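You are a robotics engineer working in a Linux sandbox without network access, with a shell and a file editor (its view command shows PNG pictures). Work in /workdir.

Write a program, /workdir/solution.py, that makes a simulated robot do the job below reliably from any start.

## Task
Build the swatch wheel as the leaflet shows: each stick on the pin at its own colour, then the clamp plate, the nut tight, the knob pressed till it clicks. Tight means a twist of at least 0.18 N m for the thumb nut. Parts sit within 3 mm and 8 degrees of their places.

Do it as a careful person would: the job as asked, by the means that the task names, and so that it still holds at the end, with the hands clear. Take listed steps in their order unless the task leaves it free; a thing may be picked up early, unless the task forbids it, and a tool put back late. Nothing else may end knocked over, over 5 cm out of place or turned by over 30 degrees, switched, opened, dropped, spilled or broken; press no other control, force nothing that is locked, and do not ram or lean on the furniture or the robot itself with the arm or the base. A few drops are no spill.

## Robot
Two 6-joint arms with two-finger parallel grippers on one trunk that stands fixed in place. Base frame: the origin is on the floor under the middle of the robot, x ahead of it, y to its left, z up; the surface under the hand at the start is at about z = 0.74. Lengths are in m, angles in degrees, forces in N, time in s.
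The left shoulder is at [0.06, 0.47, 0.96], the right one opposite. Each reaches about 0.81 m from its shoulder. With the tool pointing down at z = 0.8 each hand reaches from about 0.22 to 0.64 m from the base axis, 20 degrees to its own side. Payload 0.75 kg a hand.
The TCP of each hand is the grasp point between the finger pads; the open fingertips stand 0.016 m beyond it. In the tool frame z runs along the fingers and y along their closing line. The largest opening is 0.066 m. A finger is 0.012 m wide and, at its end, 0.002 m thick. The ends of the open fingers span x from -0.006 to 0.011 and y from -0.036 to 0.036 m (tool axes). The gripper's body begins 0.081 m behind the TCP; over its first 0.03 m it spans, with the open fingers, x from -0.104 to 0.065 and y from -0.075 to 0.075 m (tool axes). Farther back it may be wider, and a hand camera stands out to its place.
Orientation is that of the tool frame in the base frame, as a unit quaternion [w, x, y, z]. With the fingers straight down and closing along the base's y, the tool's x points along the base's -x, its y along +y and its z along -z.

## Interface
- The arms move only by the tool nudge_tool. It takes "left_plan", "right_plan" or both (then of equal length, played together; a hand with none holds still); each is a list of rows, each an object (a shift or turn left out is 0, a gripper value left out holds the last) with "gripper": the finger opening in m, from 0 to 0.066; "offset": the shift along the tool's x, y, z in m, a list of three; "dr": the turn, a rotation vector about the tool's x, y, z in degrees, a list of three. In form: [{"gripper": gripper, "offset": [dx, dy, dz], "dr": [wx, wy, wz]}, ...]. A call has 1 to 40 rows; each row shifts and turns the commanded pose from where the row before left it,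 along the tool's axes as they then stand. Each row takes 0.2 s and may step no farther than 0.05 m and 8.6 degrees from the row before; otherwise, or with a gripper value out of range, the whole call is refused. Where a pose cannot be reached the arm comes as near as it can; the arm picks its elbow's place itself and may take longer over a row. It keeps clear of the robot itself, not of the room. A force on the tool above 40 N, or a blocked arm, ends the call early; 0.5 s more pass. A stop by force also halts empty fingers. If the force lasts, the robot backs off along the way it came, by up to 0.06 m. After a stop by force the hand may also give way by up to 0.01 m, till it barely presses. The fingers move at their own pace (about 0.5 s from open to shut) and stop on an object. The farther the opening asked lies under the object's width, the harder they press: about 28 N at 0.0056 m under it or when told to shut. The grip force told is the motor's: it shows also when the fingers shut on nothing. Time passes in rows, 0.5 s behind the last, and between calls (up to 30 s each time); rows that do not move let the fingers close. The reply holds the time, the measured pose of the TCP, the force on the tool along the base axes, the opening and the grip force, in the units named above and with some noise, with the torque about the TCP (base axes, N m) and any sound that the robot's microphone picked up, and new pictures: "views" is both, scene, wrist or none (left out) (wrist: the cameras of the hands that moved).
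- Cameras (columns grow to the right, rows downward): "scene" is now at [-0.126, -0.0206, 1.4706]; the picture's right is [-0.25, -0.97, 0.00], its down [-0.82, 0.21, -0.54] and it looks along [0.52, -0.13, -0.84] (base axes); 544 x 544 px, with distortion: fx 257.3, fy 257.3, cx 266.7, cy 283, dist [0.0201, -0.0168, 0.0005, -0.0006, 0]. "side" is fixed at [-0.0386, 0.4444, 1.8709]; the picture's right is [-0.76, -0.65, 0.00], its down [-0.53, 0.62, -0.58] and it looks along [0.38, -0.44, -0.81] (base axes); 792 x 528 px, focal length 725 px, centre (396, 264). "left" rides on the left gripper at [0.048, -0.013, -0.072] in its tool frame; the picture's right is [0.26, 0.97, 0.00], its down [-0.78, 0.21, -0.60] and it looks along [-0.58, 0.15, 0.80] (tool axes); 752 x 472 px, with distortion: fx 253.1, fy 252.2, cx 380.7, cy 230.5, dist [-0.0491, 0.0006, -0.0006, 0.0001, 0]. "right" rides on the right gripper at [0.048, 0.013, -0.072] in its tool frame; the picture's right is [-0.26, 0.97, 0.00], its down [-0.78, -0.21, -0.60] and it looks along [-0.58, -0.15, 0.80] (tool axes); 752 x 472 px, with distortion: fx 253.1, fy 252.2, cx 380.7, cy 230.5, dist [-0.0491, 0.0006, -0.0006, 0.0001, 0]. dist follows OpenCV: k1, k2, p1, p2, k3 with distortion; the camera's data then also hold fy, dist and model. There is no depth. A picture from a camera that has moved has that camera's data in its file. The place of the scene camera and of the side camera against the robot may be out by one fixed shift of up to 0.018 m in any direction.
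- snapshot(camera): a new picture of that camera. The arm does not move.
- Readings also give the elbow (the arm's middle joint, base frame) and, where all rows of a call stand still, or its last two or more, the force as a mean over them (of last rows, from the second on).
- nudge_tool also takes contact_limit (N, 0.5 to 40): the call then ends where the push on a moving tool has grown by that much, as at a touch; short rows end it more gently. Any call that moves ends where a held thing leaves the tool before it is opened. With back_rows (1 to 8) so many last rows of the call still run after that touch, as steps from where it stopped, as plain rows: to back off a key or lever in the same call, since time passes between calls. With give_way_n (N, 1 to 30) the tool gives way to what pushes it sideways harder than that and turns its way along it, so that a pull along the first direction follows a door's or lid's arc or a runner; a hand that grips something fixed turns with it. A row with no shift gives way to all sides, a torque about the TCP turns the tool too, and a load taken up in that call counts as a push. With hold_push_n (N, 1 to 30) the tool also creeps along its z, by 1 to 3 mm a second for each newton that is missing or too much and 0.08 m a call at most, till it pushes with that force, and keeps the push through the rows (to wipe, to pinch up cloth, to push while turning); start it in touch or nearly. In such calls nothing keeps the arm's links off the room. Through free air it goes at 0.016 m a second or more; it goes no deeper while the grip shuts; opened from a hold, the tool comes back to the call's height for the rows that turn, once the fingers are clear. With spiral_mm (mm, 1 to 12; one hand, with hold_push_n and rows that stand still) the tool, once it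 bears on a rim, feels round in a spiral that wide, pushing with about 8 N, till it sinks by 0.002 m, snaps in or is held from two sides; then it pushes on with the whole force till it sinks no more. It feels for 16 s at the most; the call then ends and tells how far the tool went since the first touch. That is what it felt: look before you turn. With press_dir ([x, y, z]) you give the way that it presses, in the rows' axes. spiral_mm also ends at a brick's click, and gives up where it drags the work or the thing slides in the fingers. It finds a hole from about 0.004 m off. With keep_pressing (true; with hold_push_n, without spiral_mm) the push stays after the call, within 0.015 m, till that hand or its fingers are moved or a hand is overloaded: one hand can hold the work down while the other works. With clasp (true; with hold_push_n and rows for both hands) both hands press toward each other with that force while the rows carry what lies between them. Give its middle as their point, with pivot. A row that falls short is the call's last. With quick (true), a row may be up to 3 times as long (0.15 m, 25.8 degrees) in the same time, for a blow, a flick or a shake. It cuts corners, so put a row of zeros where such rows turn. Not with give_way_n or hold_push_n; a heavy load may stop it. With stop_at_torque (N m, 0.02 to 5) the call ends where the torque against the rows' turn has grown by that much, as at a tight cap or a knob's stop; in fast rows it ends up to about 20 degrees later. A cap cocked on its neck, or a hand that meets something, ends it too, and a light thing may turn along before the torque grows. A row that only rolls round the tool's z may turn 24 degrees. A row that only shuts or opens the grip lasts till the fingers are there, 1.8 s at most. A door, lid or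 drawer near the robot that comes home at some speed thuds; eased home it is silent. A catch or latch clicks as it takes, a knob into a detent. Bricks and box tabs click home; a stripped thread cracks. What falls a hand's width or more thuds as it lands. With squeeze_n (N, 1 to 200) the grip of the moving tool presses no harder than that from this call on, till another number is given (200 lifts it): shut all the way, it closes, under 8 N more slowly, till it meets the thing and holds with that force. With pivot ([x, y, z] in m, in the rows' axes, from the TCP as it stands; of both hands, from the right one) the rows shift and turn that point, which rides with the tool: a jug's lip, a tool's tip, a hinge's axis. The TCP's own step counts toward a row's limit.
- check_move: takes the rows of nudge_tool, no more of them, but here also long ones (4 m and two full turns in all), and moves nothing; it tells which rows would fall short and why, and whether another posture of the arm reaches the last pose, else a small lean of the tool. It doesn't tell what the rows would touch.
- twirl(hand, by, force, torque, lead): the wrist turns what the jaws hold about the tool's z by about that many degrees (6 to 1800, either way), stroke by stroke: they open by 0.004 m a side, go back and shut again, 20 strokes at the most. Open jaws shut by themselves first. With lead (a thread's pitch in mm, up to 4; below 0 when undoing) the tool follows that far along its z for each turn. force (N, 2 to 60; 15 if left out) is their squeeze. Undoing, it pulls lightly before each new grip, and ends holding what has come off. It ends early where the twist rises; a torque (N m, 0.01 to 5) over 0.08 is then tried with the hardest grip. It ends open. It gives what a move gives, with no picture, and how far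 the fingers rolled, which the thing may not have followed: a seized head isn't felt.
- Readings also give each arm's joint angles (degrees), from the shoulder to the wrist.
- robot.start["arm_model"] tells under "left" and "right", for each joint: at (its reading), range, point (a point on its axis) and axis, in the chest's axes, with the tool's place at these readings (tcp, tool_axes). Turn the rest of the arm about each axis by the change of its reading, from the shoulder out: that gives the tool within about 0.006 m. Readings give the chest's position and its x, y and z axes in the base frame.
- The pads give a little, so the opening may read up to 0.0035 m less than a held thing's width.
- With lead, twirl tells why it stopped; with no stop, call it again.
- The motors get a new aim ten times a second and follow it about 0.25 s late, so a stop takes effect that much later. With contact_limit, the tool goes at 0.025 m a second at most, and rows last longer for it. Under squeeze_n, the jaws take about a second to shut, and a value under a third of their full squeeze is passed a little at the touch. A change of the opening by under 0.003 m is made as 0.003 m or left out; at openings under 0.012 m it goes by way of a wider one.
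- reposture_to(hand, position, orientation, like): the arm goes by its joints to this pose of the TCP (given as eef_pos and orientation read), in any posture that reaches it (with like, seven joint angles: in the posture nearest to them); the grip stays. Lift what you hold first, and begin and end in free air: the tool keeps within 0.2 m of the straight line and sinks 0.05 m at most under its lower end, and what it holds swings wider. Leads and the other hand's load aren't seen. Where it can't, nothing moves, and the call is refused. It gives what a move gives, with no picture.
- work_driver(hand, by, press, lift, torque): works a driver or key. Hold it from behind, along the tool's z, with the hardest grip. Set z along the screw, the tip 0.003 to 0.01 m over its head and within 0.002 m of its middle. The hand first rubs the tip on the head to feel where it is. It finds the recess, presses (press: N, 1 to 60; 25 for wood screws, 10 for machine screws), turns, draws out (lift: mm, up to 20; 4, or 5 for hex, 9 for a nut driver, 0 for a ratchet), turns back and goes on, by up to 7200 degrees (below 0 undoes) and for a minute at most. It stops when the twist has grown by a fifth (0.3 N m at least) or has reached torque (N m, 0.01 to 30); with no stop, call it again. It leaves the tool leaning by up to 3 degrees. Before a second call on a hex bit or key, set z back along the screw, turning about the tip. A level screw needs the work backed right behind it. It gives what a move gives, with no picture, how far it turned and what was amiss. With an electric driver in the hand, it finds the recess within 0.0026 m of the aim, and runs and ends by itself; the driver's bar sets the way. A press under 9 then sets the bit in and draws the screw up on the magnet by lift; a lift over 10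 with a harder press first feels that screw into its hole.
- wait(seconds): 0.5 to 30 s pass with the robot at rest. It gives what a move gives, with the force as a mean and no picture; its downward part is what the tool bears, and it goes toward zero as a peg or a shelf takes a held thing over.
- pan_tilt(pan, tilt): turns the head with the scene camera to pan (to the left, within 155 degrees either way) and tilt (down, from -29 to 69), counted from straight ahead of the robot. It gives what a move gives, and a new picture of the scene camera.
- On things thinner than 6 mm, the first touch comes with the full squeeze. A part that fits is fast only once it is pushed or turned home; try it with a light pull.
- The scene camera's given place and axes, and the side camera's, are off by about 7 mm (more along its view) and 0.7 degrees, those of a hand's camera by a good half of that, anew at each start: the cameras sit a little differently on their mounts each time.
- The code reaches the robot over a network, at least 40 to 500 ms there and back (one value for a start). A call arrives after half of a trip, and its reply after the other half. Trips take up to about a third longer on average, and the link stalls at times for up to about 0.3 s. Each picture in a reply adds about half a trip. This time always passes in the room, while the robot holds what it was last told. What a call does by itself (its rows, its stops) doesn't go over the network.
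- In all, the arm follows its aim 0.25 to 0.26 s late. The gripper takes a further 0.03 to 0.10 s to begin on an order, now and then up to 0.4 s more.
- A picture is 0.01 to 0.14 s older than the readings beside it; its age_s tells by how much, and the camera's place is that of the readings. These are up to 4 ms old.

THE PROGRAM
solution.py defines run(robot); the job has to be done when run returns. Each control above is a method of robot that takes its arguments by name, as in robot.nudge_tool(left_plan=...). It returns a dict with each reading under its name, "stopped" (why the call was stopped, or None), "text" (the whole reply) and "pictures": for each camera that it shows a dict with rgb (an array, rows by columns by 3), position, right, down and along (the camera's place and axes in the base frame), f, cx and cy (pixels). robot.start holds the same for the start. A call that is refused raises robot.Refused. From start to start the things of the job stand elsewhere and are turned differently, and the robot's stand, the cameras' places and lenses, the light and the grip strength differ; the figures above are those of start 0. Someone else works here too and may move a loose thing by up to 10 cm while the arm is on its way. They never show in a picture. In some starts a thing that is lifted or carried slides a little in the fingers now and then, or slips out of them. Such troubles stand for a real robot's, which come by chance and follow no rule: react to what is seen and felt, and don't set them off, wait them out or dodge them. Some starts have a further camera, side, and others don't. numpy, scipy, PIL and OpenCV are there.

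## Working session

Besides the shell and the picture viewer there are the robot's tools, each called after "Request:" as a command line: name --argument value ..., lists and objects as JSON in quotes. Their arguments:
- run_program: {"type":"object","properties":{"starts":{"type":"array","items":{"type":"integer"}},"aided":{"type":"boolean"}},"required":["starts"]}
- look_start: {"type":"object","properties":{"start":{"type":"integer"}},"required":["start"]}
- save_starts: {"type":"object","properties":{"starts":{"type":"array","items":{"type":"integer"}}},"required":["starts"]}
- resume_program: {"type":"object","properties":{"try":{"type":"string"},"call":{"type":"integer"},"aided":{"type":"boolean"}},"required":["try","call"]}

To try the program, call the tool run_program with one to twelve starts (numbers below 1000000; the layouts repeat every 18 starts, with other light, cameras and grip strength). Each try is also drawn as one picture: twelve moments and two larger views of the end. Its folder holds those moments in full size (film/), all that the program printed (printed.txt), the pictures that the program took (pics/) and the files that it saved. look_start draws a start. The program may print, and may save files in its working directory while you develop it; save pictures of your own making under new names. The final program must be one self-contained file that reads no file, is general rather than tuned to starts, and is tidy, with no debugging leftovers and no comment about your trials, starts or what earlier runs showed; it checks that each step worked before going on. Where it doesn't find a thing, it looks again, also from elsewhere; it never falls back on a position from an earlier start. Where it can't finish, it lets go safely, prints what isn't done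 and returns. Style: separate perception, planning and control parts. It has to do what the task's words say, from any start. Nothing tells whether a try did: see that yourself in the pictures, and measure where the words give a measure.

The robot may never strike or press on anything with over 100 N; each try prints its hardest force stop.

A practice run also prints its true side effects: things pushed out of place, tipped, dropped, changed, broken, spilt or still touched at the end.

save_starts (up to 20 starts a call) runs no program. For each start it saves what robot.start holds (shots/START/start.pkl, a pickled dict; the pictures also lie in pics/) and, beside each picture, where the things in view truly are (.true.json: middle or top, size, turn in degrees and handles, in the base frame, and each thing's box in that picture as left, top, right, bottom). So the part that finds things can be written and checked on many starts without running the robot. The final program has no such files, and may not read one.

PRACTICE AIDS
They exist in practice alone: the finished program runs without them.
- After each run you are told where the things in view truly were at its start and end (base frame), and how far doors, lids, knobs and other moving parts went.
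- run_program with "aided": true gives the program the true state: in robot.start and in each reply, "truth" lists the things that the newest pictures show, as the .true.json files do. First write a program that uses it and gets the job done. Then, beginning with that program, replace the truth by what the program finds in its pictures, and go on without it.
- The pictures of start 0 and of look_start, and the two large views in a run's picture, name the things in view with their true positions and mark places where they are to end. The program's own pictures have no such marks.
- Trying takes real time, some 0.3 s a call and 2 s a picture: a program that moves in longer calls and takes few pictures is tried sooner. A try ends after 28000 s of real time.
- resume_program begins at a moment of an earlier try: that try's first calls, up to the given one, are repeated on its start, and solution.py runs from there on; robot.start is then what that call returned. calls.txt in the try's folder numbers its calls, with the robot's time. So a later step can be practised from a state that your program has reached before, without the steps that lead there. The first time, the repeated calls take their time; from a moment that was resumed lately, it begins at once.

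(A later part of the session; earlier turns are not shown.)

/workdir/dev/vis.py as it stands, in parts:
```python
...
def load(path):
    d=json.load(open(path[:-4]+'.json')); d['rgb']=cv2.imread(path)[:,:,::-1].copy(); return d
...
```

```bash
cd /workdir && cat dev/draft_arm.py dev/vis.py dev/t2.py
```

```text
import pickle,time
np.set_printoptions(precision=4, suppress=True, linewidth=170)
LOG=[]
class Arm:
    SLACK=np.array([0.65,3.2,1.6,1.1,1.3,1.0])
    def __init__(s,robot,side):
        s.robot,s.side=robot,side; s.kin=Kinematics(robot.start,side); s.read(robot.start); s.aim=s.pose.copy()
        s.trail=np.array([0.15,0.4,0.6,0.35,0.5,0.2]); s.lead=None
    def read(s,r):
        h=s.side; s.pose=quaternion_pose(r[h+'_eef_pos'],r[h+'_orientation']); s.q=np.array(r[h+'_joint angles'])[s.kin.JOINTS]
        s.gap=r[h+'_finger_gap']; s.force=np.array(r[h+'_force']); s.reply=r
    def call(s,name,**kw):
        r=getattr(s.robot,name)(**kw); LOG.append((name,kw,r,s.aim))
        if s.side+'_eef_pos' in r: s.read(r)
        return r
    def send(s,path,grip=None,look=False,tag='',**kw):
        rows=[];t=s.aim
        for p in path:
            m,w=difference(p,t); n=int(max(1,np.ceil(norm(m)/0.048),np.ceil(norm(w)/8.4)))
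            for k in range(n):
                u=displaced(t,m/n,w/n) if k<n-1 else p; d=inverse(t)@u; rows.append({'offset':d[:3,3].tolist(),'dr':rotvec(d).tolist()}); t=u
        if grip is not None: rows[0]['gripper']=grip
        while rows:
            k=dict(kw)
            if look and len(rows)<=40: k['views']='wrist'
            r=s.call('nudge_tool',**{s.side+'_plan':rows[:40]},**k); rows=rows[40:]
            if r['stopped']: break
        s.aim=t
        if r['stopped']: s.aim=s.pose.copy()
        s.show(tag)
        return r
    def show(s,tag):
        qa=s.kin.solve(s.aim,s.q); r=s.reply
        print(len(LOG),tag,'pos',np.round(s.pose[:3,3]*1e3,1),'aim-q',None if qa is None else np.round(qa-s.q,1),'q',s.q,'F',s.force,'gap',s.gap,r[s.side+'_grasp_force'],r['stopped'] or '',[l for l in r['text'].split('\n') if 'sound' in l or 'hear' in l])
    def line(s,a,b,step=0.03,ang=7.0):
        qa=s.kin.solve(a,s.q); qb=s.kin.posture(b)
        if qa is None: qa=s.kin.posture(a)
        n=int(max(1,np.ceil(norm(b[:3,3]-a[:3,3])/step),np.ceil((abs(qb[5]-qa[5])+norm(rotvec(s.kin.forward(np.r_[qb[:5],qa[5]])@inverse(a))))/ang)))
        return [pose(s.kin.forward(qa+(qb-qa)*k/n)[:3,:3],a[:3,3]+(b[:3,3]-a[:3,3])*k/n) for k in range(1,n)]+[b]
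    def go(s,b,step=0.03,**kw): return s.send(s.line(s.aim,b,step),**kw)
    def settle(s,target,first=False,**kw):
        q=s.kin.posture(target); sg=np.array([1,1,1,1,-1,1.])
        if first: aim=s.kin.forward(q+sg*s.trail)
        else: aim=displaced(s.aim,*difference(target,s.pose))
        qa=s.kin.solve(aim,q); f=lambda k:s.kin.forward(qa-sg*s.SLACK*k)
        path=s.line(s.aim,f(1))+[f(1),f(0.4),f(0.12),aim]
        r=s.send(path,**kw); m,w=difference(s.pose,target); print('      miss',np.round(m*1e3,1),np.round(w,1)); return r
import json, numpy as np, cv2
from scipy.spatial.transform import Rotation as Rot
from scipy.optimize import least_squares
np.set_printoptions(precision=4, suppress=True, linewidth=160)
def rv(v): return Rot.from_rotvec(v).as_matrix()
def logR(R): return Rot.from_matrix(R).as_rotvec()
def load(path):
    d=json.load(open(path[:-4]+'.json')); d['rgb']=cv2.imread(path)[:,:,::-1].copy(); return d
class Cam:
    def __init__(s,d):
        s.rgb=d['rgb']; s.p=np.array(d['position'],float); s.R=Rot.from_matrix(np.array([d['right'],d['down'],d['along']]).T).as_matrix()
        s.f=np.array([d['f'],d.get('fy',d['f'])]); s.c=np.array([d['cx'],d['cy']]); s.k=np.array(d.get('dist',[0]*5),float)
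    def pc(s,X):
        x=X[...,0]/X[...,2];y=X[...,1]/X[...,2];r=x*x+y*y;k1,k2,p1,p2,k3=s.k
        g=1+r*(k1+r*(k2+r*k3))
        return np.stack([x*g+2*p1*x*y+p2*(r+2*x*x),y*g+p1*(r+2*y*y)+2*p2*x*y],-1)*s.f+s.c
    def proj(s,X): return s.pc((np.asarray(X,float)-s.p)@s.R)
    def rayc(s,uv):
        uv=np.asarray(uv,float); X=np.concatenate([(uv-s.c)/s.f,np.ones(uv.shape[:-1]+(1,))],-1)
        for _ in range(30): X[...,:2]+=(uv-s.pc(X))/s.f
        return X
    def ray(s,uv): return s.rayc(uv)@s.R.T
    def hit(s,uv,z):
        d=s.ray(uv); return s.p+d*((z-s.p[2])/d[...,2])[...,None]
def samp(im,uv):
    sh=uv.shape[:-1]; u=uv.reshape(-1,uv.shape[-2] if uv.ndim>2 else 1,2).astype(np.float32)
    o=cv2.remap(im,u[...,0],u[...,1],cv2.INTER_CUBIC,borderMode=cv2.BORDER_REPLICATE)
    return o.reshape(sh+im.shape[2:])
def ortho(cam,x0,x1,y0,y1,z,res):
    xs=np.arange(x1,x0,-res);ys=np.arange(y1,y0,-res)
    X=np.stack(np.broadcast_arrays(xs[:,None],ys[None],z),-1)
    return samp(cam.rgb,cam.proj(X))
from vis import *
import glob,pickle
COL=np.array([[190,20,30],[235,110,25],[235,205,40],[40,150,60],[20,150,145],[25,65,185],[95,30,135],[235,105,165],[95,50,35],[30,30,30]],float)
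def feat(rgb):
    x=np.sqrt(rgb.astype(np.float32)/255+0.02); m=x.mean(-1,keepdims=True)
    return np.concatenate([(x-m)*2,m*0.5],-1)
def coarse(cam,c,span,z=0.775,res=0.003):
    o=ortho(cam,c[0]-span,c[0]+span,c[1]-span,c[1]+span,z,res); F=feat(o)
    n=int(0.066/res); g=-np.arange(-n,n+1)*res; X,Y=np.meshgrid(g,g,indexing='ij'); r=np.hypot(X,Y); a=np.degrees(np.arctan2(Y,X))
    best=(-9,)
    fc=feat(COL); fc-=fc.mean(0)
    for yaw in range(0,360,6):
        k=np.round((yaw-a)/36).astype(int)%10
        T=(fc[k]*((r>0.042)&(r<0.066))[...,None]).astype(np.float32)
        S=cv2.matchTemplate(F,T,cv2.TM_CCORR)/(T*T).sum()
        i,j=np.unravel_index(S.argmax(),S.shape)
        if S[i,j]>best[0]: best=(S[i,j],c[0]+span-(i+n)*res,c[1]+span-(j+n)*res,yaw)
    return best
def pol(r,a,z): 
    r,a,z=np.broadcast_arrays(r,a,z); return np.stack([r*np.cos(a),r*np.sin(a),z],-1)
# wheel frame: origin on the sector floor
G=dict(r1=0.040,r2=0.068,half=np.radians(15.),rh=0.037,hh=0.007,ri=0.070,hr=0.007,off=0.0)
def model(G):
    P=[];N=[];K=[]
    for k in range(10):
        a0=-k*np.pi/5
        r=np.linspace(0.044,0.064,9)
        for s in(-1,1):
            a=a0+s*G['half']; n=pol(1,a+s*np.pi/2+0*r,0); P.append(pol(r,a,0)+n*G['off']); N.append(n); K.append(0*r)
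        a=a0+np.radians(np.linspace(-11,11,7))
        for kind,(rr,zz,sg) in enumerate(((G['r1'],0,-1),(G['r2'],0,1),(G['rh'],G['hh'],-1),(G['ri'],G['hr'],1))):
            P.append(pol(rr,a,zz));N.append(pol(sg,a,0));K.append(0*a+kind+1)
    return np.vstack(P),np.vstack(N),np.concatenate(K).astype(int)
def visible(G,P,K,C):
    def rad(z): 
        t=(z-P[:,2])/(C[2]-P[:,2]); return np.linalg.norm((P+(C-P)*t[:,None])[:,:2],axis=1)
    fl=(rad(G['hh'])>G['rh']+0.001)&(rad(G['hr'])<G['ri']-0.001)
    r0=rad(0); top=(r0>G['r1']+0.001)&(r0<G['r2']-0.001)
    return np.where(K<3,fl,top)
def measure(cam,W,R,t,G,L):
    P,N,K=model(G); C=-R.T@t; ok=visible(G,P,K,C)
    X=P@R.T+t; uv=cam.pc(X); T=np.cross(N,[0,0,1]); tg=cam.pc(X+1e-4*T@R.T)-uv; nn=cam.pc(X+1e-4*N@R.T)-uv
    tg/=np.linalg.norm(tg,axis=1)[:,None]; n=np.stack([-tg[:,1],tg[:,0]],1); n*=np.sign((n*nn).sum(1))[:,None]
    s=np.arange(-L-1,L+1.01,0.25)
    prof=np.mean([samp(W,uv[:,None]+s[None,:,None]*n[:,None]+k*tg[:,None]) for k in(-1,0,1)],0)
    g=prof[:,8:]-prof[:,:-8]; s=s[4:-4]; i=(g*np.exp(-0.5*(s/L)**2)).argmax(1).clip(1,len(s)-2); j=np.arange(len(i))
    a,b,c=g[j,i-1],g[j,i],g[j,i+1]; d=s[i]+0.25*np.clip(0.5*(a-c)/(a-2*b+c-1e-9),-2,2)
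    ok&=(b>25)&(X[:,2]>0.02)&(uv[:,0]>3)&(uv[:,0]<748)&(uv[:,1]>3)&(uv[:,1]<468)&(abs(d)<L-0.3)
    return ok,uv+d[:,None]*n,n
def fit(cam,R,t,G):
    W=cam.rgb.min(2).astype(np.float32)
    for L in(8,6,4,3,2,2):
        ok,e,n=measure(cam,W,R,t,G,L); P=model(G)[0][ok]; e=e[ok];n=n[ok]
        f=lambda x:((cam.pc(P@(rv(x[:3])@R).T+t+x[3:])-e)*n).sum(1)
        r=least_squares(f,np.zeros(6),loss='cauchy',f_scale=L/5,x_scale=[1,1,1,.1,.1,.1]); R=rv(r.x[:3])@R;t=t+r.x[3:]
    return R,t,r.fun
if __name__=='__main__':
    files=['runs/002_start0/pics/%03d_right.png'%i for i in(14,19)]+['runs/003_start0/pics/%03d_right.png'%i for i in(119,120,122,123,124,126,127,130)]
    V=[]
    for f in files:
        cam=Cam(load(f)); b=coarse(cam,(0.55,-0.08),0.18)
        R=cam.R.T@rv([0,0,np.radians(b[3])]); t=cam.R.T@(np.array([b[1],b[2],0.775])-cam.p)
        R,t,res=fit(cam,R,t,G); V.append([cam,R,t])
    keys=list(G); keys.remove('r2')
    for it in range(4):
        M=[measure(c,c.rgb.min(2).astype(np.float32),R,t,G,3 if it<2 else 2) for c,R,t in V]
        def f(x):
            g=dict(G); g.update(zip(keys,x)); P=model(g)[0]; out=[]
            for i,((c,R,t),(ok,e,n)) in enumerate(zip(V,M)):
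                y=x[len(keys)+6*i:][:6]; out.append(((c.pc(P[ok]@(rv(y[:3])@R).T+t+y[3:])-e[ok])*n[ok]).sum(1))
            return np.concatenate(out)
        r=least_squares(f,np.r_[[G[k] for k in keys],np.zeros(6*len(V))],loss='cauchy',f_scale=0.3,x_scale='jac')
        G.update(zip(keys,r.x))
        for i,v in enumerate(V): y=r.x[len(keys)+6*i:][:6]; v[1]=rv(y[:3])@v[1]; v[2]=v[2]+y[3:]
        print({k:round(float(v*(1e3 if k!='half' else 57.3)),2) for k,v in G.items()},np.median(abs(r.fun)),len(r.fun))
    for f,(c,R,t) in zip(files,V):
        Rw=c.R@R; print(f[-22:],(c.R@t+c.p),'tilt',np.degrees(Rw[:2,2]),'yaw %.1f'%np.degrees(np.arctan2(Rw[1,0],Rw[0,0])))
    pickle.dump((files,[(R,t) for c,R,t in V],G),open('v/wheelfit.pkl','wb'))
```

```bash
cd /workdir && cat dev/t5.py dev/mont.py dev/e4.py; cat shots/0/pics/*scene*.true.json | head -c 5000
```

```text
from t4 import *
x=np.array([12.4437,7.5684,2.7519,7.6048,-0.0797,-11.106,3.1207,5.8079,13.4889,2.3864])
out={'left':[],'right':[]}
for h in('left','right'):
  for i in range(18):
    s=pickle.load(open(f'shots/{i}/start.pkl','rb')); c=tcam(s['pictures'][h],h); m=np.zeros(6)
    for L in(25,15,8,4,2,2):
        ok,e,n=meas(c,x,66,m,L); P=fmodel(x,66)[0]
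        f=lambda z:((c.proj(P+z)-e)*n).sum(1)[ok]
        r=least_squares(f,m[:3],loss='cauchy',f_scale=L/5,x_scale='jac'); m[:3]=r.x
    print(h,i,np.round(m[:3]*1e3,2),round(np.median(abs(r.fun)),2),ok.sum(),end=' | ' if i%2==0 else '\n'); out[h].append(m[:3]*1e3)
for h in out: print(h,np.mean(out[h],0),np.std(out[h],0))
import sys,cv2,numpy as np
# mont.py out cols scale rot180 files...
out,cols,sc,rot=sys.argv[1],int(sys.argv[2]),float(sys.argv[3]),int(sys.argv[4])
ims=[]
for f in sys.argv[5:]:
    crop=None
    if ':' in f: f,c=f.split(':'); crop=[int(x) for x in c.split(',')]
    im=cv2.imread(f)
    if crop: im=im[crop[1]:crop[3],crop[0]:crop[2]]
    if rot: im=im[::-1,::-1]
    im=cv2.resize(im,None,fx=sc,fy=sc,interpolation=cv2.INTER_CUBIC if sc>=1 else cv2.INTER_AREA)
    cv2.putText(im,f.split('/')[-1][:-4],(4,14),0,0.5,(0,255,255),1); ims.append(im)
H=max(i.shape[0] for i in ims);W=max(i.shape[1] for i in ims)
ims=[cv2.copyMakeBorder(i,0,H-i.shape[0],0,W-i.shape[1],0) for i in ims]
while len(ims)%cols: ims.append(np.zeros_like(ims[0]))
cv2.imwrite(out,np.vstack([np.hstack(ims[i:i+cols]) for i in range(0,len(ims),cols)]))
def run(robot):
    try:
        L,R=Arm(robot,'left'),Arm(robot,'right'); R.show=lambda t:None
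        L.go(fingers_down([0.36,0.32,0.95],180))
        T=fingers_down([0.34,0,0.82],120); R.go(T)
        rng=np.random.default_rng(0); sg=np.array([1,1,1,1,-1,1.])
        S=np.array([0.35,2.5,1.0,0.8,0.65,0.55])
        profs={'lin8 m.5':(0.5,[1,1]+list(np.linspace(1,0,9)[1:])),'lin16 m.5':(0.5,[1,1]+list(np.linspace(1,0,17)[1:])),'lin3 m2':(2.0,[1,1,.66,.33,0]),'lin2 m.5':(0.5,[1,1,.5,0]),'lin8 m1':(1.0,[1,1]+list(np.linspace(1,0,9)[1:]))}
        for name,(m,ks) in profs.items():
            out=[]
            for i in range(8):
                aim=displaced(T,rng.uniform(-1,1,3)*0.002*(i>2)); qa=R.kin.solve(aim,R.q)
                mg=m*np.array([0.5,0.6,1,0.6,1.2,1])
                path=[R.kin.forward(qa-sg*(S+mg))]+[R.kin.forward(qa-sg*mg*k) for k in ks[1:]]
                path.insert(1,path[0])
                R.send(path); out.append(np.r_[difference(R.pose,aim)[0]*1e3,qa-R.q])
            out=np.array(out); print(name,'mean',np.round(out.mean(0),2),'\n    std',np.round(out.std(0),2))
        # tangential and radial creep steps
        b=R.kin.bearing(T[:3,3]); 
        for nm,j,st in(('waist',0,0.04),('shoulder',1,0.06),('elbow',2,0.08),('pitch',4,-0.1)):
            qa=R.kin.solve(R.aim,R.q); p0=R.pose; o=[]
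            for i in range(14):
                qa[j]+=st; R.send([R.kin.forward(qa)]); d=(R.pose[:3,3]-p0[:3,3])*1e3; o.append([d@polar(1,b),d@polar(1,b+90),d[2]])
            print(nm); print(np.round(np.array(o).T,1))
    finally:
        pickle.dump(LOG,open('log.pkl','wb'))
{"time_s": 0.0, "things": [{"name": "swatch wheel base", "centre": [0.546, -0.109, 0.784], "size": [0.158, 0.158, 0.089], "yaw": 180.0, "tilt": 0, "foot_top_z": [0.74, 0.829], "box": [217, 208, 261, 245]}, {"name": "swatch stick", "centre": [0.495, -0.36, 0.759], "size": [0.091, 0.018, 0.006], "yaw": -180.0, "tilt": 0, "foot_top_z": [0.756, 0.762], "box": [304, 218, 315, 236]}, {"name": "swatch stick", "centre": [0.509, 0.19, 0.759], "size": [0.091, 0.018, 0.006], "yaw": -180.0, "tilt": 0, "foot_top_z": [0.756, 0.762], "box": [153, 242, 159, 263]}, {"name": "swatch stick", "centre": [0.495, -0.29, 0.759], "size": [0.091, 0.018, 0.006], "yaw": -180.0, "tilt": 0, "foot_top_z": [0.756, 0.762], "box": [286, 222, 296, 240]}, {"name": "swatch stick", "centre": [0.509, 0.12, 0.759], "size": [0.091, 0.018, 0.006], "yaw": -180.0, "tilt": 0, "foot_top_z": [0.756, 0.762], "box": [174, 239, 180, 259]}, {"name": "swatch stick", "centre": [0.495, -0.43, 0.759], "size": [0.091, 0.018, 0.006], "yaw": -180.0, "tilt": 0, "foot_top_z": [0.756, 0.762], "box": [321, 214, 333, 232]}, {"name": "swatch stick", "centre": [0.508, 0.225, 0.759], "size": [0.091, 0.018, 0.006], "yaw": -180.0, "tilt": 0, "foot_top_z": [0.756, 0.762], "box": [142, 244, 148, 265]}, {"name": "swatch stick", "centre": [0.495, -0.325, 0.759], "size": [0.091, 0.018, 0.006], "yaw": -180.0, "tilt": 0, "foot_top_z": [0.756, 0.762], "box": [295, 220, 306, 238]}, {"name": "swatch stick", "centre": [0.509, 0.085, 0.759], "size": [0.091, 0.018, 0.006], "yaw":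 -180.0, "tilt": 0, "foot_top_z": [0.756, 0.762], "box": [184, 237, 191, 257]}, {"name": "swatch stick", "centre": [0.495, -0.395, 0.759], "size": [0.091, 0.018, 0.006], "yaw": -180.0, "tilt": 0, "foot_top_z": [0.756, 0.762], "box": [312, 216, 324, 234]}, {"name": "swatch stick", "centre": [0.509, 0.155, 0.759], "size": [0.091, 0.018, 0.006], "yaw": -180.0, "tilt": 0, "foot_top_z": [0.756, 0.762], "box": [164, 240, 170, 261]}, {"name": "clamp plate", "centre": [0.628, 0.13, 0.756], "size": [0.08, 0.08, 0.02], "yaw": -112.0, "tilt": 0, "foot_top_z": [0.746, 0.765], "box": [161, 220, 179, 234]}, {"name": "thumb nut", "centre": [0.62, -0.334, 0.752], "size": [0.029, 0.029, 0.012], "yaw": 38.0, "tilt": 0, "foot_top_z": [0.746, 0.758], "box": [288, 203, 296, 210]}, {"name": "gem knob", "centre": [0.616, -0.514, 0.752], "size": [0.024, 0.024, 0.024], "yaw": -162.0, "tilt": 0, "foot_top_z": [0.74, 0.764], "box": [332, 197, 338, 203]}, {"name": "right swatch board", "centre": [0.545, -0.36, 0.748], "size": [0.19, 0.21, 0.016], "yaw": -90.0, "tilt": 0, "foot_top_z": [0.74, 0.756], "box": [274, 199, 337, 245]}, {"name": "left swatch board", "centre": [0.558, 0.156, 0.748], "size": [0.19, 0.21, 0.016], "yaw": -90.0, "tilt": 0, "foot_top_z": [0.74, 0.756], "box": [139, 218, 197, 271]}]}
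```

```bash
cd /workdir && cat dev/t4.py; ls runs/*/pics | head -100; ls pics start0/pics
```

```text
from vis import *
import pickle
def q2R(q): return Rot.from_quat([q[1],q[2],q[3],q[0]]).as_matrix()
# nominal mounts from the start readings
M={}
for h in('left','right'):
    Rs=[];ps=[]
    for i in range(18):
        s=pickle.load(open(f'shots/{i}/start.pkl','rb')); c=Cam(s['pictures'][h]); R=q2R(s[h+'_orientation']);p=np.array(s[h+'_eef_pos'])
        Rs.append(R.T@c.R);ps.append(R.T@(c.p-p))
    Rm=Rot.from_matrix(Rs).mean().as_matrix(); M[h]=(Rm,np.mean(ps,0)); print(h,np.mean(ps,0)*1e3,np.std(ps,0)*1e3,np.degrees(np.std([logR(r@Rm.T) for r in Rs],0)));print(Rm.T)
def tcam(d,h):
    c=Cam(d); c.R,c.p=M[h]; return c
# finger model (mm): corners A (camera side) and B, edges going up
def fmodel(x,gap):
    xa,za,xb,zb,y0,bx,by,ax,ay,th=x; P=[];T=[];I=[]
    for s in(-1,1):
        y=gap/2+y0
        A=np.array([xa,y,za]);B=np.array([xb,y,zb])
        A2=A+[0,th,0]
        for a,b,t0,t1,n in((A,B,0.15,0.85,6),(B,B+[bx,by,-30],0.08,0.8,10),(A2,A2+[ax,ay,-30],0.08,0.8,10)):
            t=np.linspace(t0,t1,n)[:,None]; P.append((a+(b-a)*t)*[1,s,1]); T.append(np.tile((b-a)*[1,s,1]/np.linalg.norm(b-a),(n,1)))
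            I.append(np.tile(((A+B)/2+[0,3,-12])*[1,s,1],(n,1)))
    return np.vstack(P)/1e3,np.vstack(T),np.vstack(I)/1e3
def meas(c,x,gap,m,L):
    P,T,I=fmodel(x,gap); f=lambda P:c.proj(P@rv(m[3:]).T+m[:3]); uv=f(P); tg=f(P+T*1e-4)-uv; tg/=np.linalg.norm(tg,axis=1)[:,None]
    n=np.stack([-tg[:,1],tg[:,0]],1); n*=np.sign((n*(uv-f(I))).sum(1))[:,None]
    W=c.rgb.max(2).astype(np.float32); s=np.arange(-L-1,L+1.01,0.25)
    prof=np.mean([samp(W,uv[:,None]+s[None,:,None]*n[:,None]+k*tg[:,None]) for k in(-1,0,1)],0)
    g=prof[:,8:]-prof[:,:-8]; s=s[4:-4]; i=(g/(prof[:,:-8]+30)).argmax(1).clip(1,len(s)-2); j=np.arange(len(i))
    for _ in range(6): i=(i+np.sign(g[j,i+1]-g[j,i-1])*(np.maximum(g[j,i+1],g[j,i-1])>g[j,i])).astype(int).clip(1,len(s)-2)
    a,b,cc=g[j,i-1],g[j,i],g[j,i+1]; d=s[i]+0.25*np.clip(0.5*(a-cc)/(a-2*b+cc-1e-9),-2,2)
    return (b>20)&(abs(d)<L-0.3),uv+d[:,None]*n,n
if __name__=='__main__':
    c=tcam(load('runs/003_start0/pics/135_right.png'),'right')
    def tri(u1,u2):
        f=lambda x:np.r_[c.proj(np.array([x[0],x[1]+33,x[2]])/1e3)-u1,c.proj(np.array([x[0],x[1]-33,x[2]])/1e3)-u2]
        r=least_squares(f,[0,0,16]); return r.x,r.fun
    U=lambda x,y:np.array([751-x,471-y])
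    print(tri(U(274.3,320),U(462.4,272.2)),tri(U(273.1,291),U(451,251)))
    print(tri(U(215,192),U(465.5,180)))
    x=np.array([6,15,-6,15,0,-6,0,4,12,1.]); 
    V=[(tcam(load(f'runs/003_start0/pics/{n}_right.png'),'right'),g,0) for n,g in((135,66),(136,40),(138,20),(139,12))]
    A,B=tri(U(274.3,320),U(462.4,272.2))[0],tri(U(273.1,291),U(451,251))[0]
    x[:4]=A[0],A[2],B[0],B[2]; m=np.array([0,A[1]/1e3,0,0,0,0])
    for L in(25,15,8,4,2,2):
        ms=[meas(c,x,g,m,L) for c,g,_ in V]
        def f(z):
            mm=np.r_[0,z[10],0,0,0,0]
            return np.concatenate([((c.proj(fmodel(z[:10],g)[0]+mm[:3])-e)*n).sum(1)[ok] for (c,g,_),(ok,e,n) in zip(V,ms)])
        r=least_squares(f,np.r_[x,m[1]],loss='cauchy',f_scale=L/5,x_scale='jac'); x=r.x[:10];m[1]=r.x[10]; print(r.x,np.median(abs(r.fun)),len(r.fun))
    ims=[]
    for c,g,_ in V:
        im=cv2.resize(c.rgb,None,fx=2,fy=2)
        for u in c.proj(fmodel(x,g)[0]+m[:3]): cv2.circle(im,tuple(int(v) for v in u*2+0.5),2,(255,0,0),-1)
        ims.append(im[200:700,350:1150])
    cv2.imwrite('v/a.png',np.vstack([np.hstack(ims[:2]),np.hstack(ims[2:])])[:,:,::-1])
runs/002_start0/pics:
000_left.json
000_left.png
000_right.json
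000_right.png
000_scene.json
000_scene.png
000_side.json
000_side.png
005_scene.json
005_scene.png
009_right.json
009_right.png
010_right.json
010_right.png
011_right.json
011_right.png
014_right.json
014_right.png
015_right.json
015_right.png
017_right.json
017_right.png
019_right.json
019_right.png
020_right.json
020_right.png
023_left.json
023_left.png
025_left.json
025_left.png

runs/003_start0/pics:
000_left.json
000_left.png
000_right.json
000_right.png
000_scene.json
000_scene.png
000_side.json
000_side.png
119_right.json
119_right.png
120_right.json
120_right.png
122_right.json
122_right.png
123_right.json
123_right.png
124_right.json
124_right.png
126_right.json
126_right.png
127_right.json
127_right.png
129_right.json
129_right.png
130_right.json
130_right.png
132_right.json
132_right.png
135_right.json
135_right.png
136_right.json
136_right.png
138_right.json
138_right.png
139_right.json
139_right.png
140_right.json
140_right.png

runs/004_start4/pics:
000_left.json
000_left.png
000_right.json
000_right.png
000_scene.json
000_scene.png
000_side.json
000_side.png
002_right.json
002_right.png
012_right.json
012_right.png
013_right.json
013_right.png
014_right.json
014_right.png
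016_right.json
016_right.png
017_right.json
017_right.png
018_right.json
018_right.png
019_right.json
019_right.png
021_right.json
021_right.png
025_right.json
pics:

start0/pics:
000_left.json
000_left.png
000_right.json
000_right.png
000_scene.json
000_scene.png
000_side.json
000_side.png
```

View /workdir/start0/pics/000_scene.png

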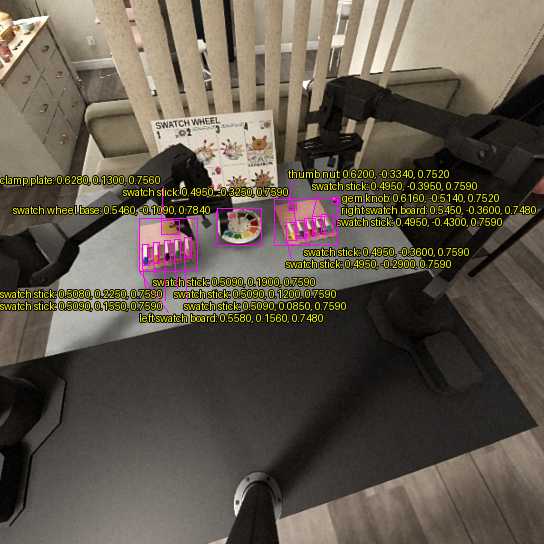

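View /workdir/start0/pics/000_side.png

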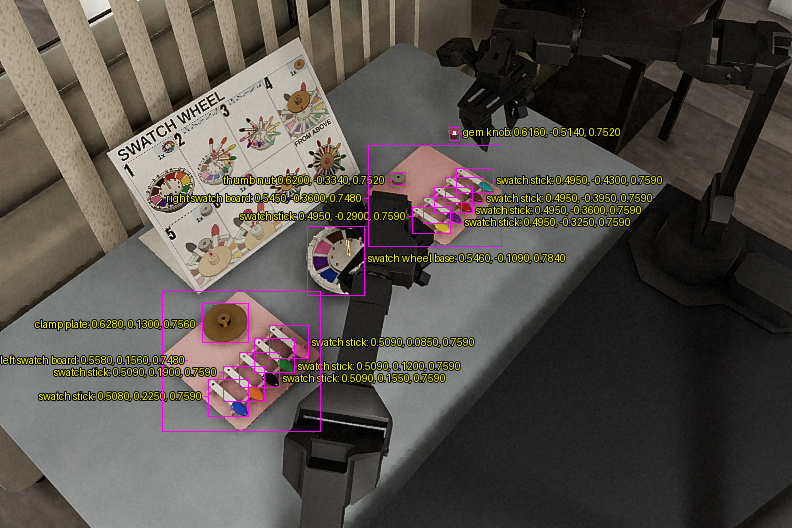

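```bash
cd /workdir && ls runs/004_start4/pics/*.png runs/006_start4/pics/*.png | xargs -n1 basename | tr '\n' ' '; python3 dev/mont.py v/m.png 2 1 1 runs/002_start0/pics/{009,010,011,015,017,020}_right.png runs/002_start0/pics/{023,025}_left.png; cat dev/e3.py; cat runs/004_start4/printed.txt | cut -c1-220
```

```text
000_left.png 000_right.png 000_scene.png 000_side.png 002_right.png 012_right.png 013_right.png 014_right.png 016_right.png 017_right.png 018_right.png 019_right.png 021_right.png 025_right.png 026_right.png 027_right.png 029_right.png 033_right.png 034_side.png 035_scene.png 000_left.png 000_right.png 000_scene.png 000_side.png def run(robot):
    try:
        L,R=Arm(robot,'left'),Arm(robot,'right')
        L.go(fingers_down([0.36,0.32,0.95],180))
        w=[t for t in robot.start['truth'] if t['name']=='swatch wheel base'][0]['centre']
        b=R.kin.bearing(np.array(w)); u=polar(1,b)
        g=lambda c,back=0:fingers_down([c[0],c[1],0.812],b+180,-32)@shift(0,0,-back)
        r=R.settle(raised(g(w,0.07),0.04),first=True,look=True)
        w=[t for t in r['truth'] if t['name']=='swatch wheel base'][0]['centre']; print(w)
        for i in range(2): R.settle(raised(g(w,0.07),0.04))
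        for d in([1,0,0],[0,1,0],[0,0,-1],[-2,-1,0]): R.settle(displaced(raised(g(w,0.07),0.04),np.array(d)*MM))
        R.settle(g(w,0.03),look=True)
        R.settle(g(w,0.004),look=True)
        R.send([R.aim]*2,grip=0.0,look=True)
        for i in range(5):
            r=R.go(raised(R.aim,0.012),step=0.004,look=True); print([ (t['centre'],t['yaw'],t['tilt']) for t in r['truth'] if t['name']=='swatch wheel base'])
        r=R.call('wait',seconds=1); print(r['text'])
        R.go(raised(R.aim,-0.045),step=0.005)
        for i in range(4):
            a=R.aim; r=R.go(fingers_down(a[:3,3]+[-0.055,0,0],b+180,-32+7*(i+1)),step=0.008,look=True); print([ (t['centre'],t['yaw'],t['tilt']) for t in r['truth'] if t['name']=='swatch wheel base'])
        R.go(raised(R.aim,-0.02),step=0.005)
        R.send([R.aim]*2,grip=0.05)
        R.go(raised(R.aim,0.08),look=True)
        R.call('snapshot',camera='side'); R.call('snapshot',camera='scene')
    finally:
        pickle.dump(LOG,open('log.pkl','wb'))
1  pos [359.5 317.2 946. ] aim-q [-0.3 -1.1  0.6 -0.3 -0.6 -0.4] q [ 26.9   0.6 111.6   0.3  68.9  26.9] F [ 8.9 -4.4  0.2] gap 0.0659 0.0  []
2  pos [541.1 -39.2 907.6] aim-q [ 0.2  0.3  0.3 -0.1 -0.2  0.1] q [41.7 42.7 59.3  0.4 46.2  0.1] F [-6.2 -5.7  0.2] gap 0.0659 0.0  []
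      miss [-1.2  0.5 -3.8] [ 0.3  0.4 -0.2]
[0.57, -0.015, 0.784]
3  pos [542.7 -39.4 914.3] aim-q [ 0.2  0.4  0.3 -0.2 -0.2  0.6] q [41.7 42.4 58.9  0.1 46.6 -0.5] F [2.8 2.1 3.5] gap 0.0659 0.1  []
      miss [0.4 0.3 2.9] [ 0.1 -0.2  0.3]
4  pos [542.1 -39.2 910.5] aim-q [ 0.1  0.2  0.8 -0.1 -0.7 -0. ] q [41.8 42.8 58.6 -0.2 46.9  0.6] F [2.2 1.6 3.6] gap 0.0659 0.0  []
      miss [-0.2  0.5 -0.9] [-0.   0.3 -0.4]
5  pos [542.5 -39.2 912. ] aim-q [-0.   0.4  0.5  0.  -0.6 -0.3] q [41.8 42.5 59.  -0.2 46.5  0.2] F [1.1 0.8 3.8] gap 0.0659 0.0  []
      miss [-0.8  0.5  0.6] [ 0.1 -0.2 -0. ]
6  pos [543.1 -38.1 910.6] aim-q [ 0.  -0.   1.1 -0.1 -0.8 -0.2] q [41.8 43.1 58.1  0.  47.   0.1] F [2.6 1.1 3.7] gap 0.0659 0.1  []
      miss [ 0.8  0.6 -0.8] [-0.   0.1 -0.1]
7  pos [543.3 -41.8 909.7] aim-q [ 0.2  0.2  0.6 -0.2 -0.5  0.2] q [41.5 42.4 59.5  0.2 46.1 -0.5] F [-2.2 -2.8  1.4] gap 0.0659 0.0  []
      miss [ 1.  -2.1 -0.7] [0.  0.1 0.2]
8  pos [538.9 -38.6 913.5] aim-q [ 0.   0.2  0.8  0.  -0.6 -0.3] q [42.1 41.9 59.9 -0.5 46.1  0.8] F [2.3 0.9 3.8] gap 0.0659 0.1  []
      miss [-1.4  2.1  2.1] [ 0.1 -0.1 -0.1]
9  pos [558.4 -26.2 835.9] aim-q [ 0.   0.4  0.3  0.  -0.2  0. ] q [41.7 52.8 54.3 -0.1 40.9 -0.2] F [-0.1  0.   4.3] gap 0.0659 0.2  []
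      miss [ 0.3 -0.6 -1.5] [-0.1 -0.1  0.1]
10  pos [570.  -16.2 814.3] aim-q [ 0.2 -0.2  1.3 -0.2 -0.8  0.4] q [41.6 59.1 46.2  0.2 42.9 -0.4] F [2.5 2.8 2.8] gap 0.0659 0.1  []
      miss [ 1.6  0.2 -1.1] [-0.1  0.1  0.1]
11  pos [569.1 -16.4 811.4] aim-q [ 0.1 -0.4  1.3 -0.3 -0.8  0.4] q [41.7 59.3 46.2  0.3 42.9 -0.4] F [-8.7 -8.9  1.4] gap 0.0051 33.5  []
12  pos [568.4 -17.  811.7] aim-q [ 0.1 -1.5  1.  -0.2  0.1  0.3] q [41.7 59.3 46.1  0.2 43.4 -0.3] F [19.4 16.2 -0.6] gap 0.0051 33.2  []
[([0.569, -0.016, 0.784], -88.0, 0)]
13  pos [565.7 -19.4 811.6] aim-q [ 0.1 -2.1  0.5 -0.1  0.1  0.1] q [41.7 59.  46.2  0.1 44.8 -0.1] F [ 4.7  4.4 -5.4] gap 0.0051 33.2  []
[([0.567, -0.018, 0.784], -89.0, 0)]
14  pos [563.3 -22.4 811.9] aim-q [ 0.2 -2.9  0.  -0.1  0.   0.1] q [41.6 58.9 46.   0.1 46.4 -0.1] F [ 6.4  5.3 -8.3] gap 0.0051 32.9  []
[([0.564, -0.021, 0.784], -90.0, 0)]
15  pos [560.4 -24.9 811.7] aim-q [ 0.2 -3.7 -0.4 -0.2 -0.3  0.1] q [41.6 58.9 45.6  0.2 48.3 -0.1] F [  1.2   0.5 -12.7] gap 0.0051 33.1  []
[([0.561, -0.024, 0.784], -91.0, 0)]
16  pos [557.8 -27.1 813.3] aim-q [ 0.2 -4.3 -0.7 -0.2 -0.7  0.1] q [41.6 58.9 44.9  0.2 50.4 -0.1] F [  0.2   0.1 -16.1] gap 0.0051 32.9  []
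[([0.558, -0.027, 0.786], -91.0, 1)]
clock: 31.5
left_eef_pos: [0.3599, 0.3183, 0.9464]
left_orientation: [-0.01, -0.002, 1.0, 0.002]
left_force: [8.0, -5.4, 0.3]
left_mean force: [8.14, -4.55, 0.02]
left_ft_torque: [0.18, 0.2, -0.03]
left_finger_gap: 0.0659
left_grasp_force: 0.1
left_joint angles: [26.7, 0.5, 0.0, 111.7, 0.3, 68.9, 26.7]
left_elbow: [0.1161, 0.4422, 1.259]
right_eef_pos: [0.5578, -0.0271, 0.8133]
right_orientation: [0.209, -0.346, 0.911, 0.081]
right_force: [-0.3, 0.5, -16.5]
right_mean force: [0.22, -0.01, -16.51]
right_ft_torque: [0.17, -0.21, -0.02]
right_finger_gap: 0.0051
right_grasp_force: 33.0
right_joint angles: [41.6, 58.9, 0.0, 44.9, 0.2, 50.4, -0.1]
right_elbow: [0.2749, -0.2789, 1.0641]
chest position: [0.0001, 0.0001, 0.9601]
chest axes: [[1.0, 0.0, -0.0002], [0.0, 1.0, 0.0], [0.0002, 0.0, 1.0]]
head pan, tilt: [-0.4, 45.9]
18  pos [564.1 -21.7 811.6] aim-q [ 0.2 -1.   0.2 -0.1 -1.2  0.1] q [41.6 58.6 46.8  0.1 45.  -0.1] F [8.3 6.  4.8] gap 0.0051 32.8  []
19  pos [525.6 -29.6 811.4] aim-q [ 1.5 -1.6  0.6  0.7  0.4 -0. ] q [44.1 52.9 56.6 -2.9 46.1  5. ] F [18.   7.7 -3.6] gap 0.0053 33.2  []
[([0.528, -0.028, 0.785], -94.0, 1)]
20  pos [471.3 -30.4 810.9] aim-q [ 1.7 -1.8  0.9  0.7 -0.1  0.5] q [47.9 49.  62.6 -3.8 51.7  8.8] F [16.  10.1 -6.5] gap 0.0053 32.5  []
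[([0.476, -0.027, 0.786], -91.0, 2)]
21  pos [402.8 -20.2 808.1] aim-q [-0.   0.  -0.  -0.1 -0.1  0.1] q [53.6 46.2 67.3 -2.9 57.2 13.1] F [5.6 7.6 0.5] gap 0.0 24.2 stopped in row 7 (right hand): the held thing left the tool; the commanded pose is now the 
[([0.438, -0.023, 0.784], -87.0, 0)]
22  pos [357.4 -25.2 800.6] aim-q [ 1.  -1.   0.3  0.6  0.5  0.3] q [56.8 44.6 71.6 -1.9 60.2 16.3] F [12.6 10.7 -1.4] gap 0.0 25.1  []
[([0.43, -0.024, 0.784], -86.0, 0)]
23  pos [356.7 -25.9 799.9] aim-q [ 0.9  1.1  0.4  0.5 -1.5  0.3] q [56.9 44.4 72.  -1.8 59.8 16.4] F [ 1.1 -6.8 14.5] gap 0.0 24.1  []
24  pos [357.5 -26.6 800.4] aim-q [ 1.   1.2  0.3  0.7 -1.5 -0.2] q [56.8 44.3 72.1 -2.  59.8 16.9] F [5.3 8.5 6.3] gap 0.0016 0.2  []
25  pos [347.5 -22.5 853.1] aim-q [ 0.1 -1.8  0.4  0.2 -0.4 -0.2] q [57.7 40.6 68.1 -1.4 69.3 16.6] F [-0.5 -1.5 -5.2] gap 0.0499 0.0  []
```

View /workdir/v/m.png

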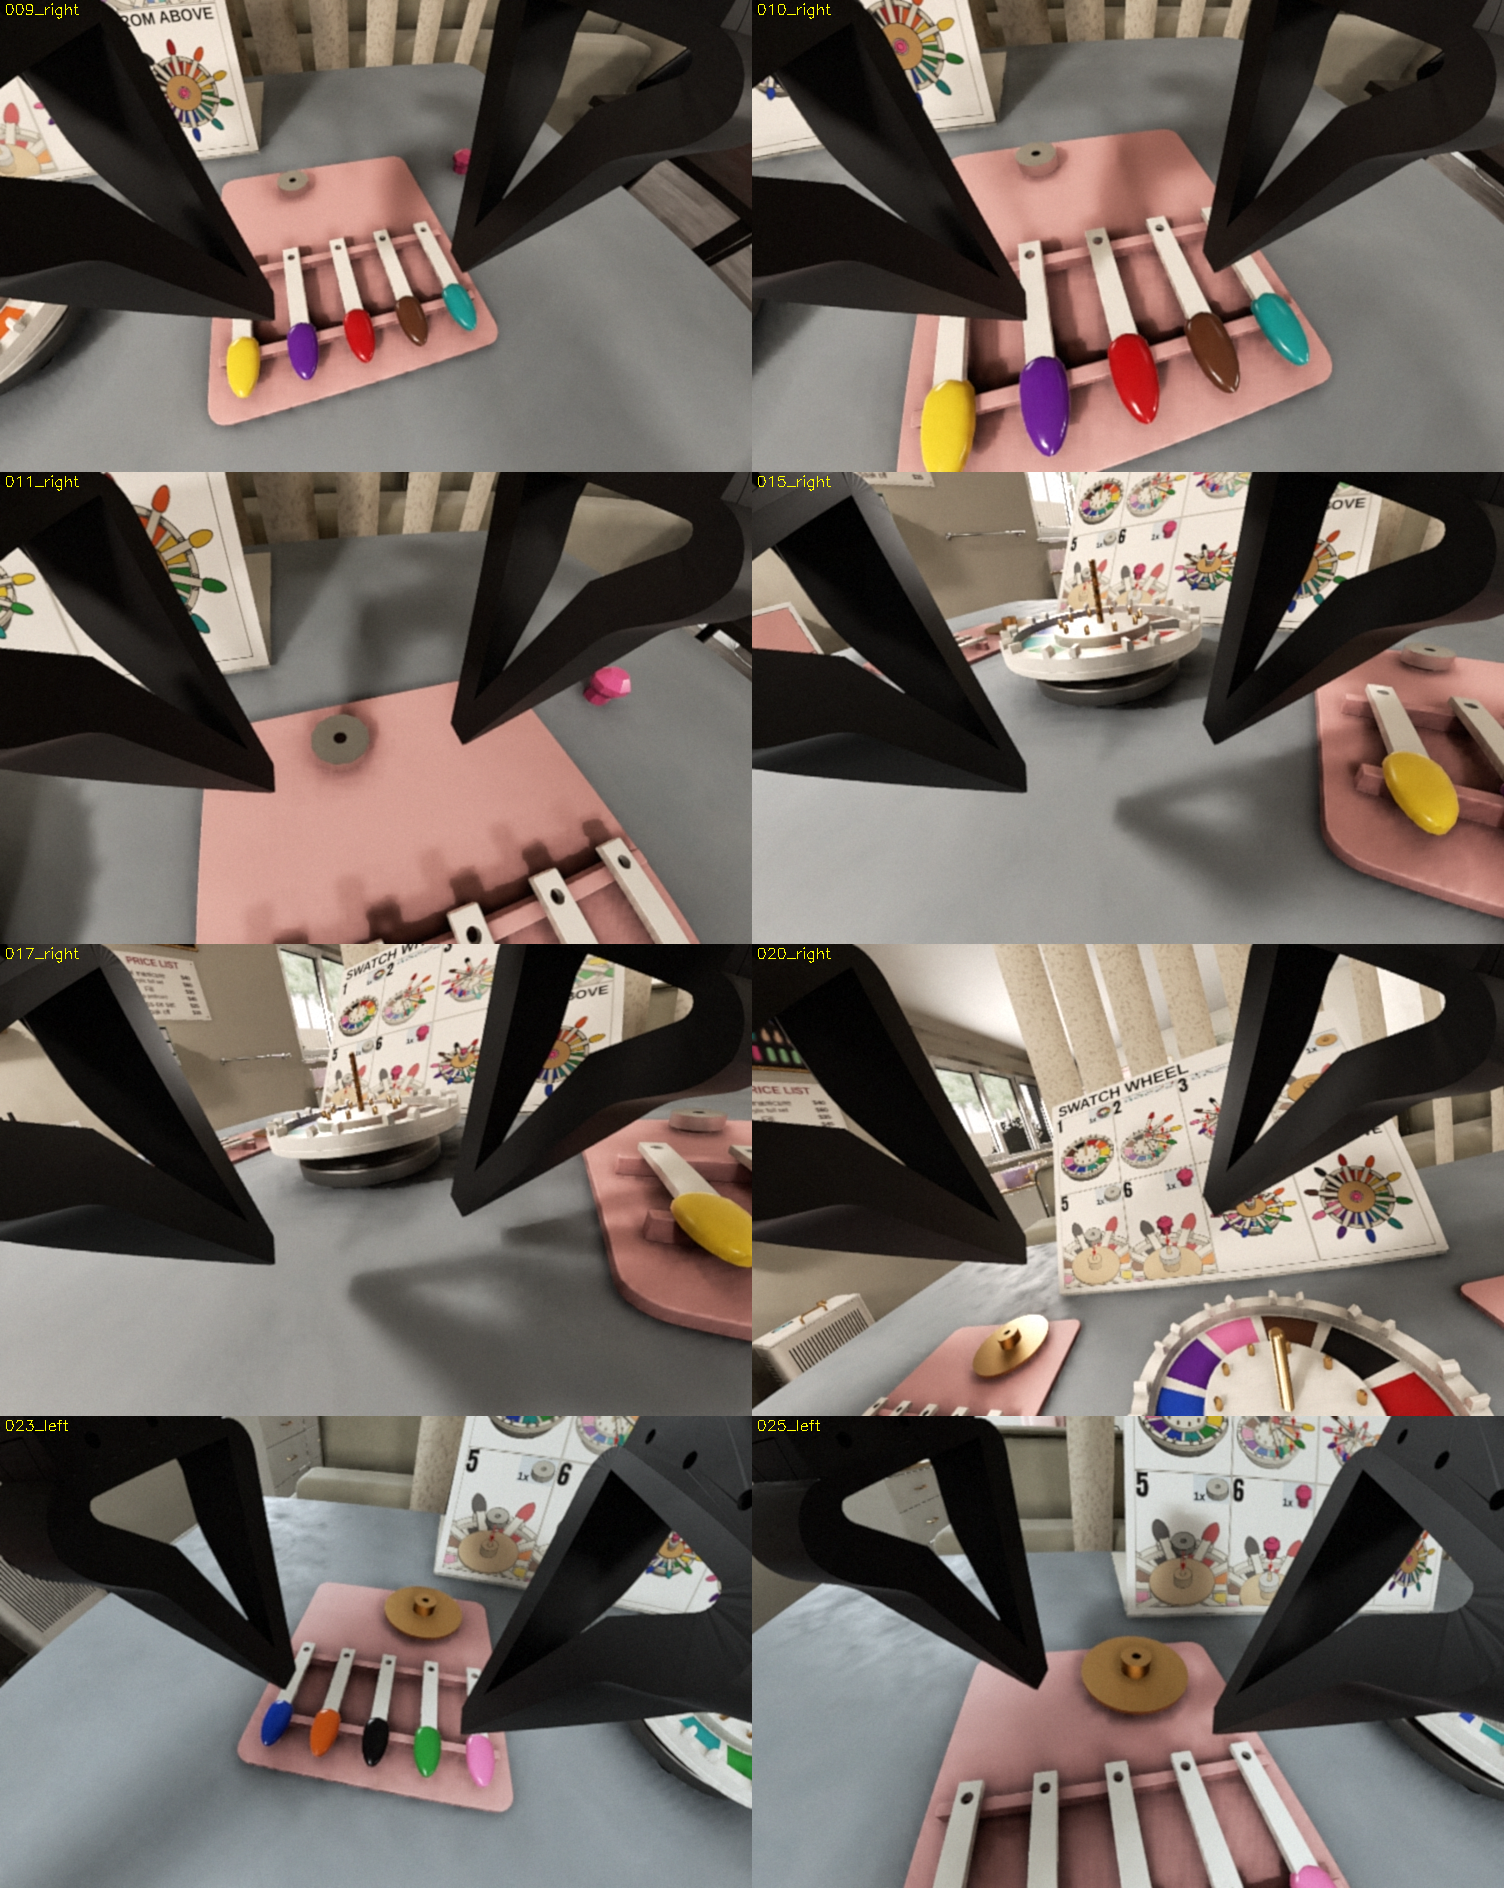

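```bash
cd /workdir && python3 dev/mont.py v/m.png 4 0.5 1 $(for i in 0 1 2 3 4 5 6 7 8 9 10 11 12 13 14 15 16 17; do ls shots/$i/pics/*right.png; done) shots/1/pics/*left.png shots/2/pics/*left.png; python3 -c "
import pickle,numpy as np
s=pickle.load(open('shots/0/start.pkl','rb'))
print(s['arm_model']['right']); print(s['text'][-600:])
for i in range(18):
    s=pickle.load(open(f'shots/{i}/start.pkl','rb')); print(i,s['left_eef_pos'],s['right_eef_pos'],list(s['pictures']))
"
```

```text
{'at': [23.12, 2.9, 0.0, 93.04, 0.05, 84.72, 22.96], 'range': [[-175.0, 175.0], [-104.0, 70.0], [0.0, 0.0], [2.0, 178.0], [-175.0, 175.0], [-105.0, 126.0], [-175.0, 175.0]], 'point': [[0.06, -0.47, -0.048], [0.06, -0.47, 0.0], [0.06, -0.47, 0.0], [0.1286, -0.4407, 0.2966], [0.3116, -0.3626, 0.2759], [0.4031, -0.3235, 0.2656], [0.4019, -0.3239, 0.1609]], 'axis': [[0.0, 0.0, 1.0], [-0.3927, 0.9197, 0.0], [0.0, 0.0, 0.0], [-0.3927, 0.9197, 0.0], [0.9148, 0.3906, -0.1034], [-0.3926, 0.9197, 0.0009], [-0.0108, -0.0036, -0.9999]], 'slides': [False, False, False, False, False, False, False], 'tcp': [0.401, -0.3242, 0.0659], 'tool_axes': [[-0.9999, -0.0018, 0.01], [-0.0019, 1.0, -0.0036], [-0.01, -0.0036, -0.9999]]}
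t_torque: [-0.01, 0.0, -0.01]
left_finger_gap: 0.066
left_grasp_force: 0.0
left_joint angles: [57.7, 45.5, 0.0, 36.9, 0.0, 98.5, 57.6]
left_elbow: [0.197, 0.254, 1.1282]
right_eef_pos: [0.4009, -0.3242, 1.0259]
right_orientation: [-0.005, -0.001, 1.0, -0.002]
right_force: [-0.1, 0.7, 1.1]
right_ft_torque: [0.0, 0.01, -0.03]
right_finger_gap: 0.066
right_grasp_force: 0.0
right_joint angles: [23.1, 2.9, 0.0, 93.0, 0.1, 84.7, 23.0]
right_elbow: [0.129, -0.4411, 1.2571]
chest position: [0.0, 0.0001, 0.96]
chest axes: [[1.0, 0.0, 0.0], [0.0, 1.0, 0.0], [0.0, 0.0, 1.0]]
head pan, tilt: [-14.3, 57.5]
0 [0.3543, 0.0051, 0.9679] [0.4009, -0.3242, 1.0259] ['scene', 'right', 'left', 'side']
1 [0.3817, 0.171, 0.9691] [0.3547, -0.2206, 1.0507] ['scene', 'right', 'left', 'side']
2 [0.3927, 0.144, 0.9685] [0.3174, -0.1571, 1.0617] ['scene', 'right', 'left', 'side']
3 [0.2845, 0.0587, 1.0584] [0.2624, -0.1218, 1.0879] ['scene', 'right', 'left', 'side']
4 [0.3383, 0.1056, 1.0053] [0.3082, -0.1751, 1.0841] ['scene', 'right', 'left', 'side']
5 [0.3302, 0.1269, 1.0072] [0.3138, -0.1655, 1.0925] ['scene', 'right', 'left', 'side']
6 [0.3488, 0.0607, 0.9971] [0.3084, -0.1742, 1.0699] ['scene', 'right', 'left', 'side']
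7 [0.3443, 0.084, 0.969] [0.3562, -0.2194, 1.059] ['scene', 'right', 'left', 'side']
8 [0.3454, 0.0793, 0.994] [0.3738, -0.261, 1.0586] ['scene', 'right', 'left', 'side']
9 [0.3473, 0.0687, 1.0213] [0.4159, -0.352, 1.0177] ['scene', 'right', 'left', 'side']
10 [0.2756, 0.0908, 1.0582] [0.4194, -0.2118, 0.9905] ['scene', 'right', 'left', 'side']
11 [0.3532, 0.011, 0.9672] [0.4113, -0.4061, 1.0529] ['scene', 'right', 'left', 'side']
12 [0.3348, 0.1159, 0.9962] [0.3147, -0.1635, 1.0944] ['scene', 'right', 'left', 'side']
13 [0.3506, 0.0523, 1.0135] [0.3492, -0.23, 1.0183] ['scene', 'right', 'left', 'side']
14 [0.3221, 0.1483, 1.055] [0.2788, -0.0787, 1.0699] ['scene', 'right', 'left', 'side']
15 [0.3458, 0.0755, 0.9683] [0.2613, -0.127, 1.0879] ['scene', 'right', 'left', 'side']
16 [0.3377, 0.1069, 1.0093] [0.3725, -0.1903, 1.0248] ['scene', 'right', 'left', 'side']
17 [0.3272, 0.1365, 1.0415] [0.3112, -0.1691, 1.0816] ['scene', 'right', 'left', 'side']
```

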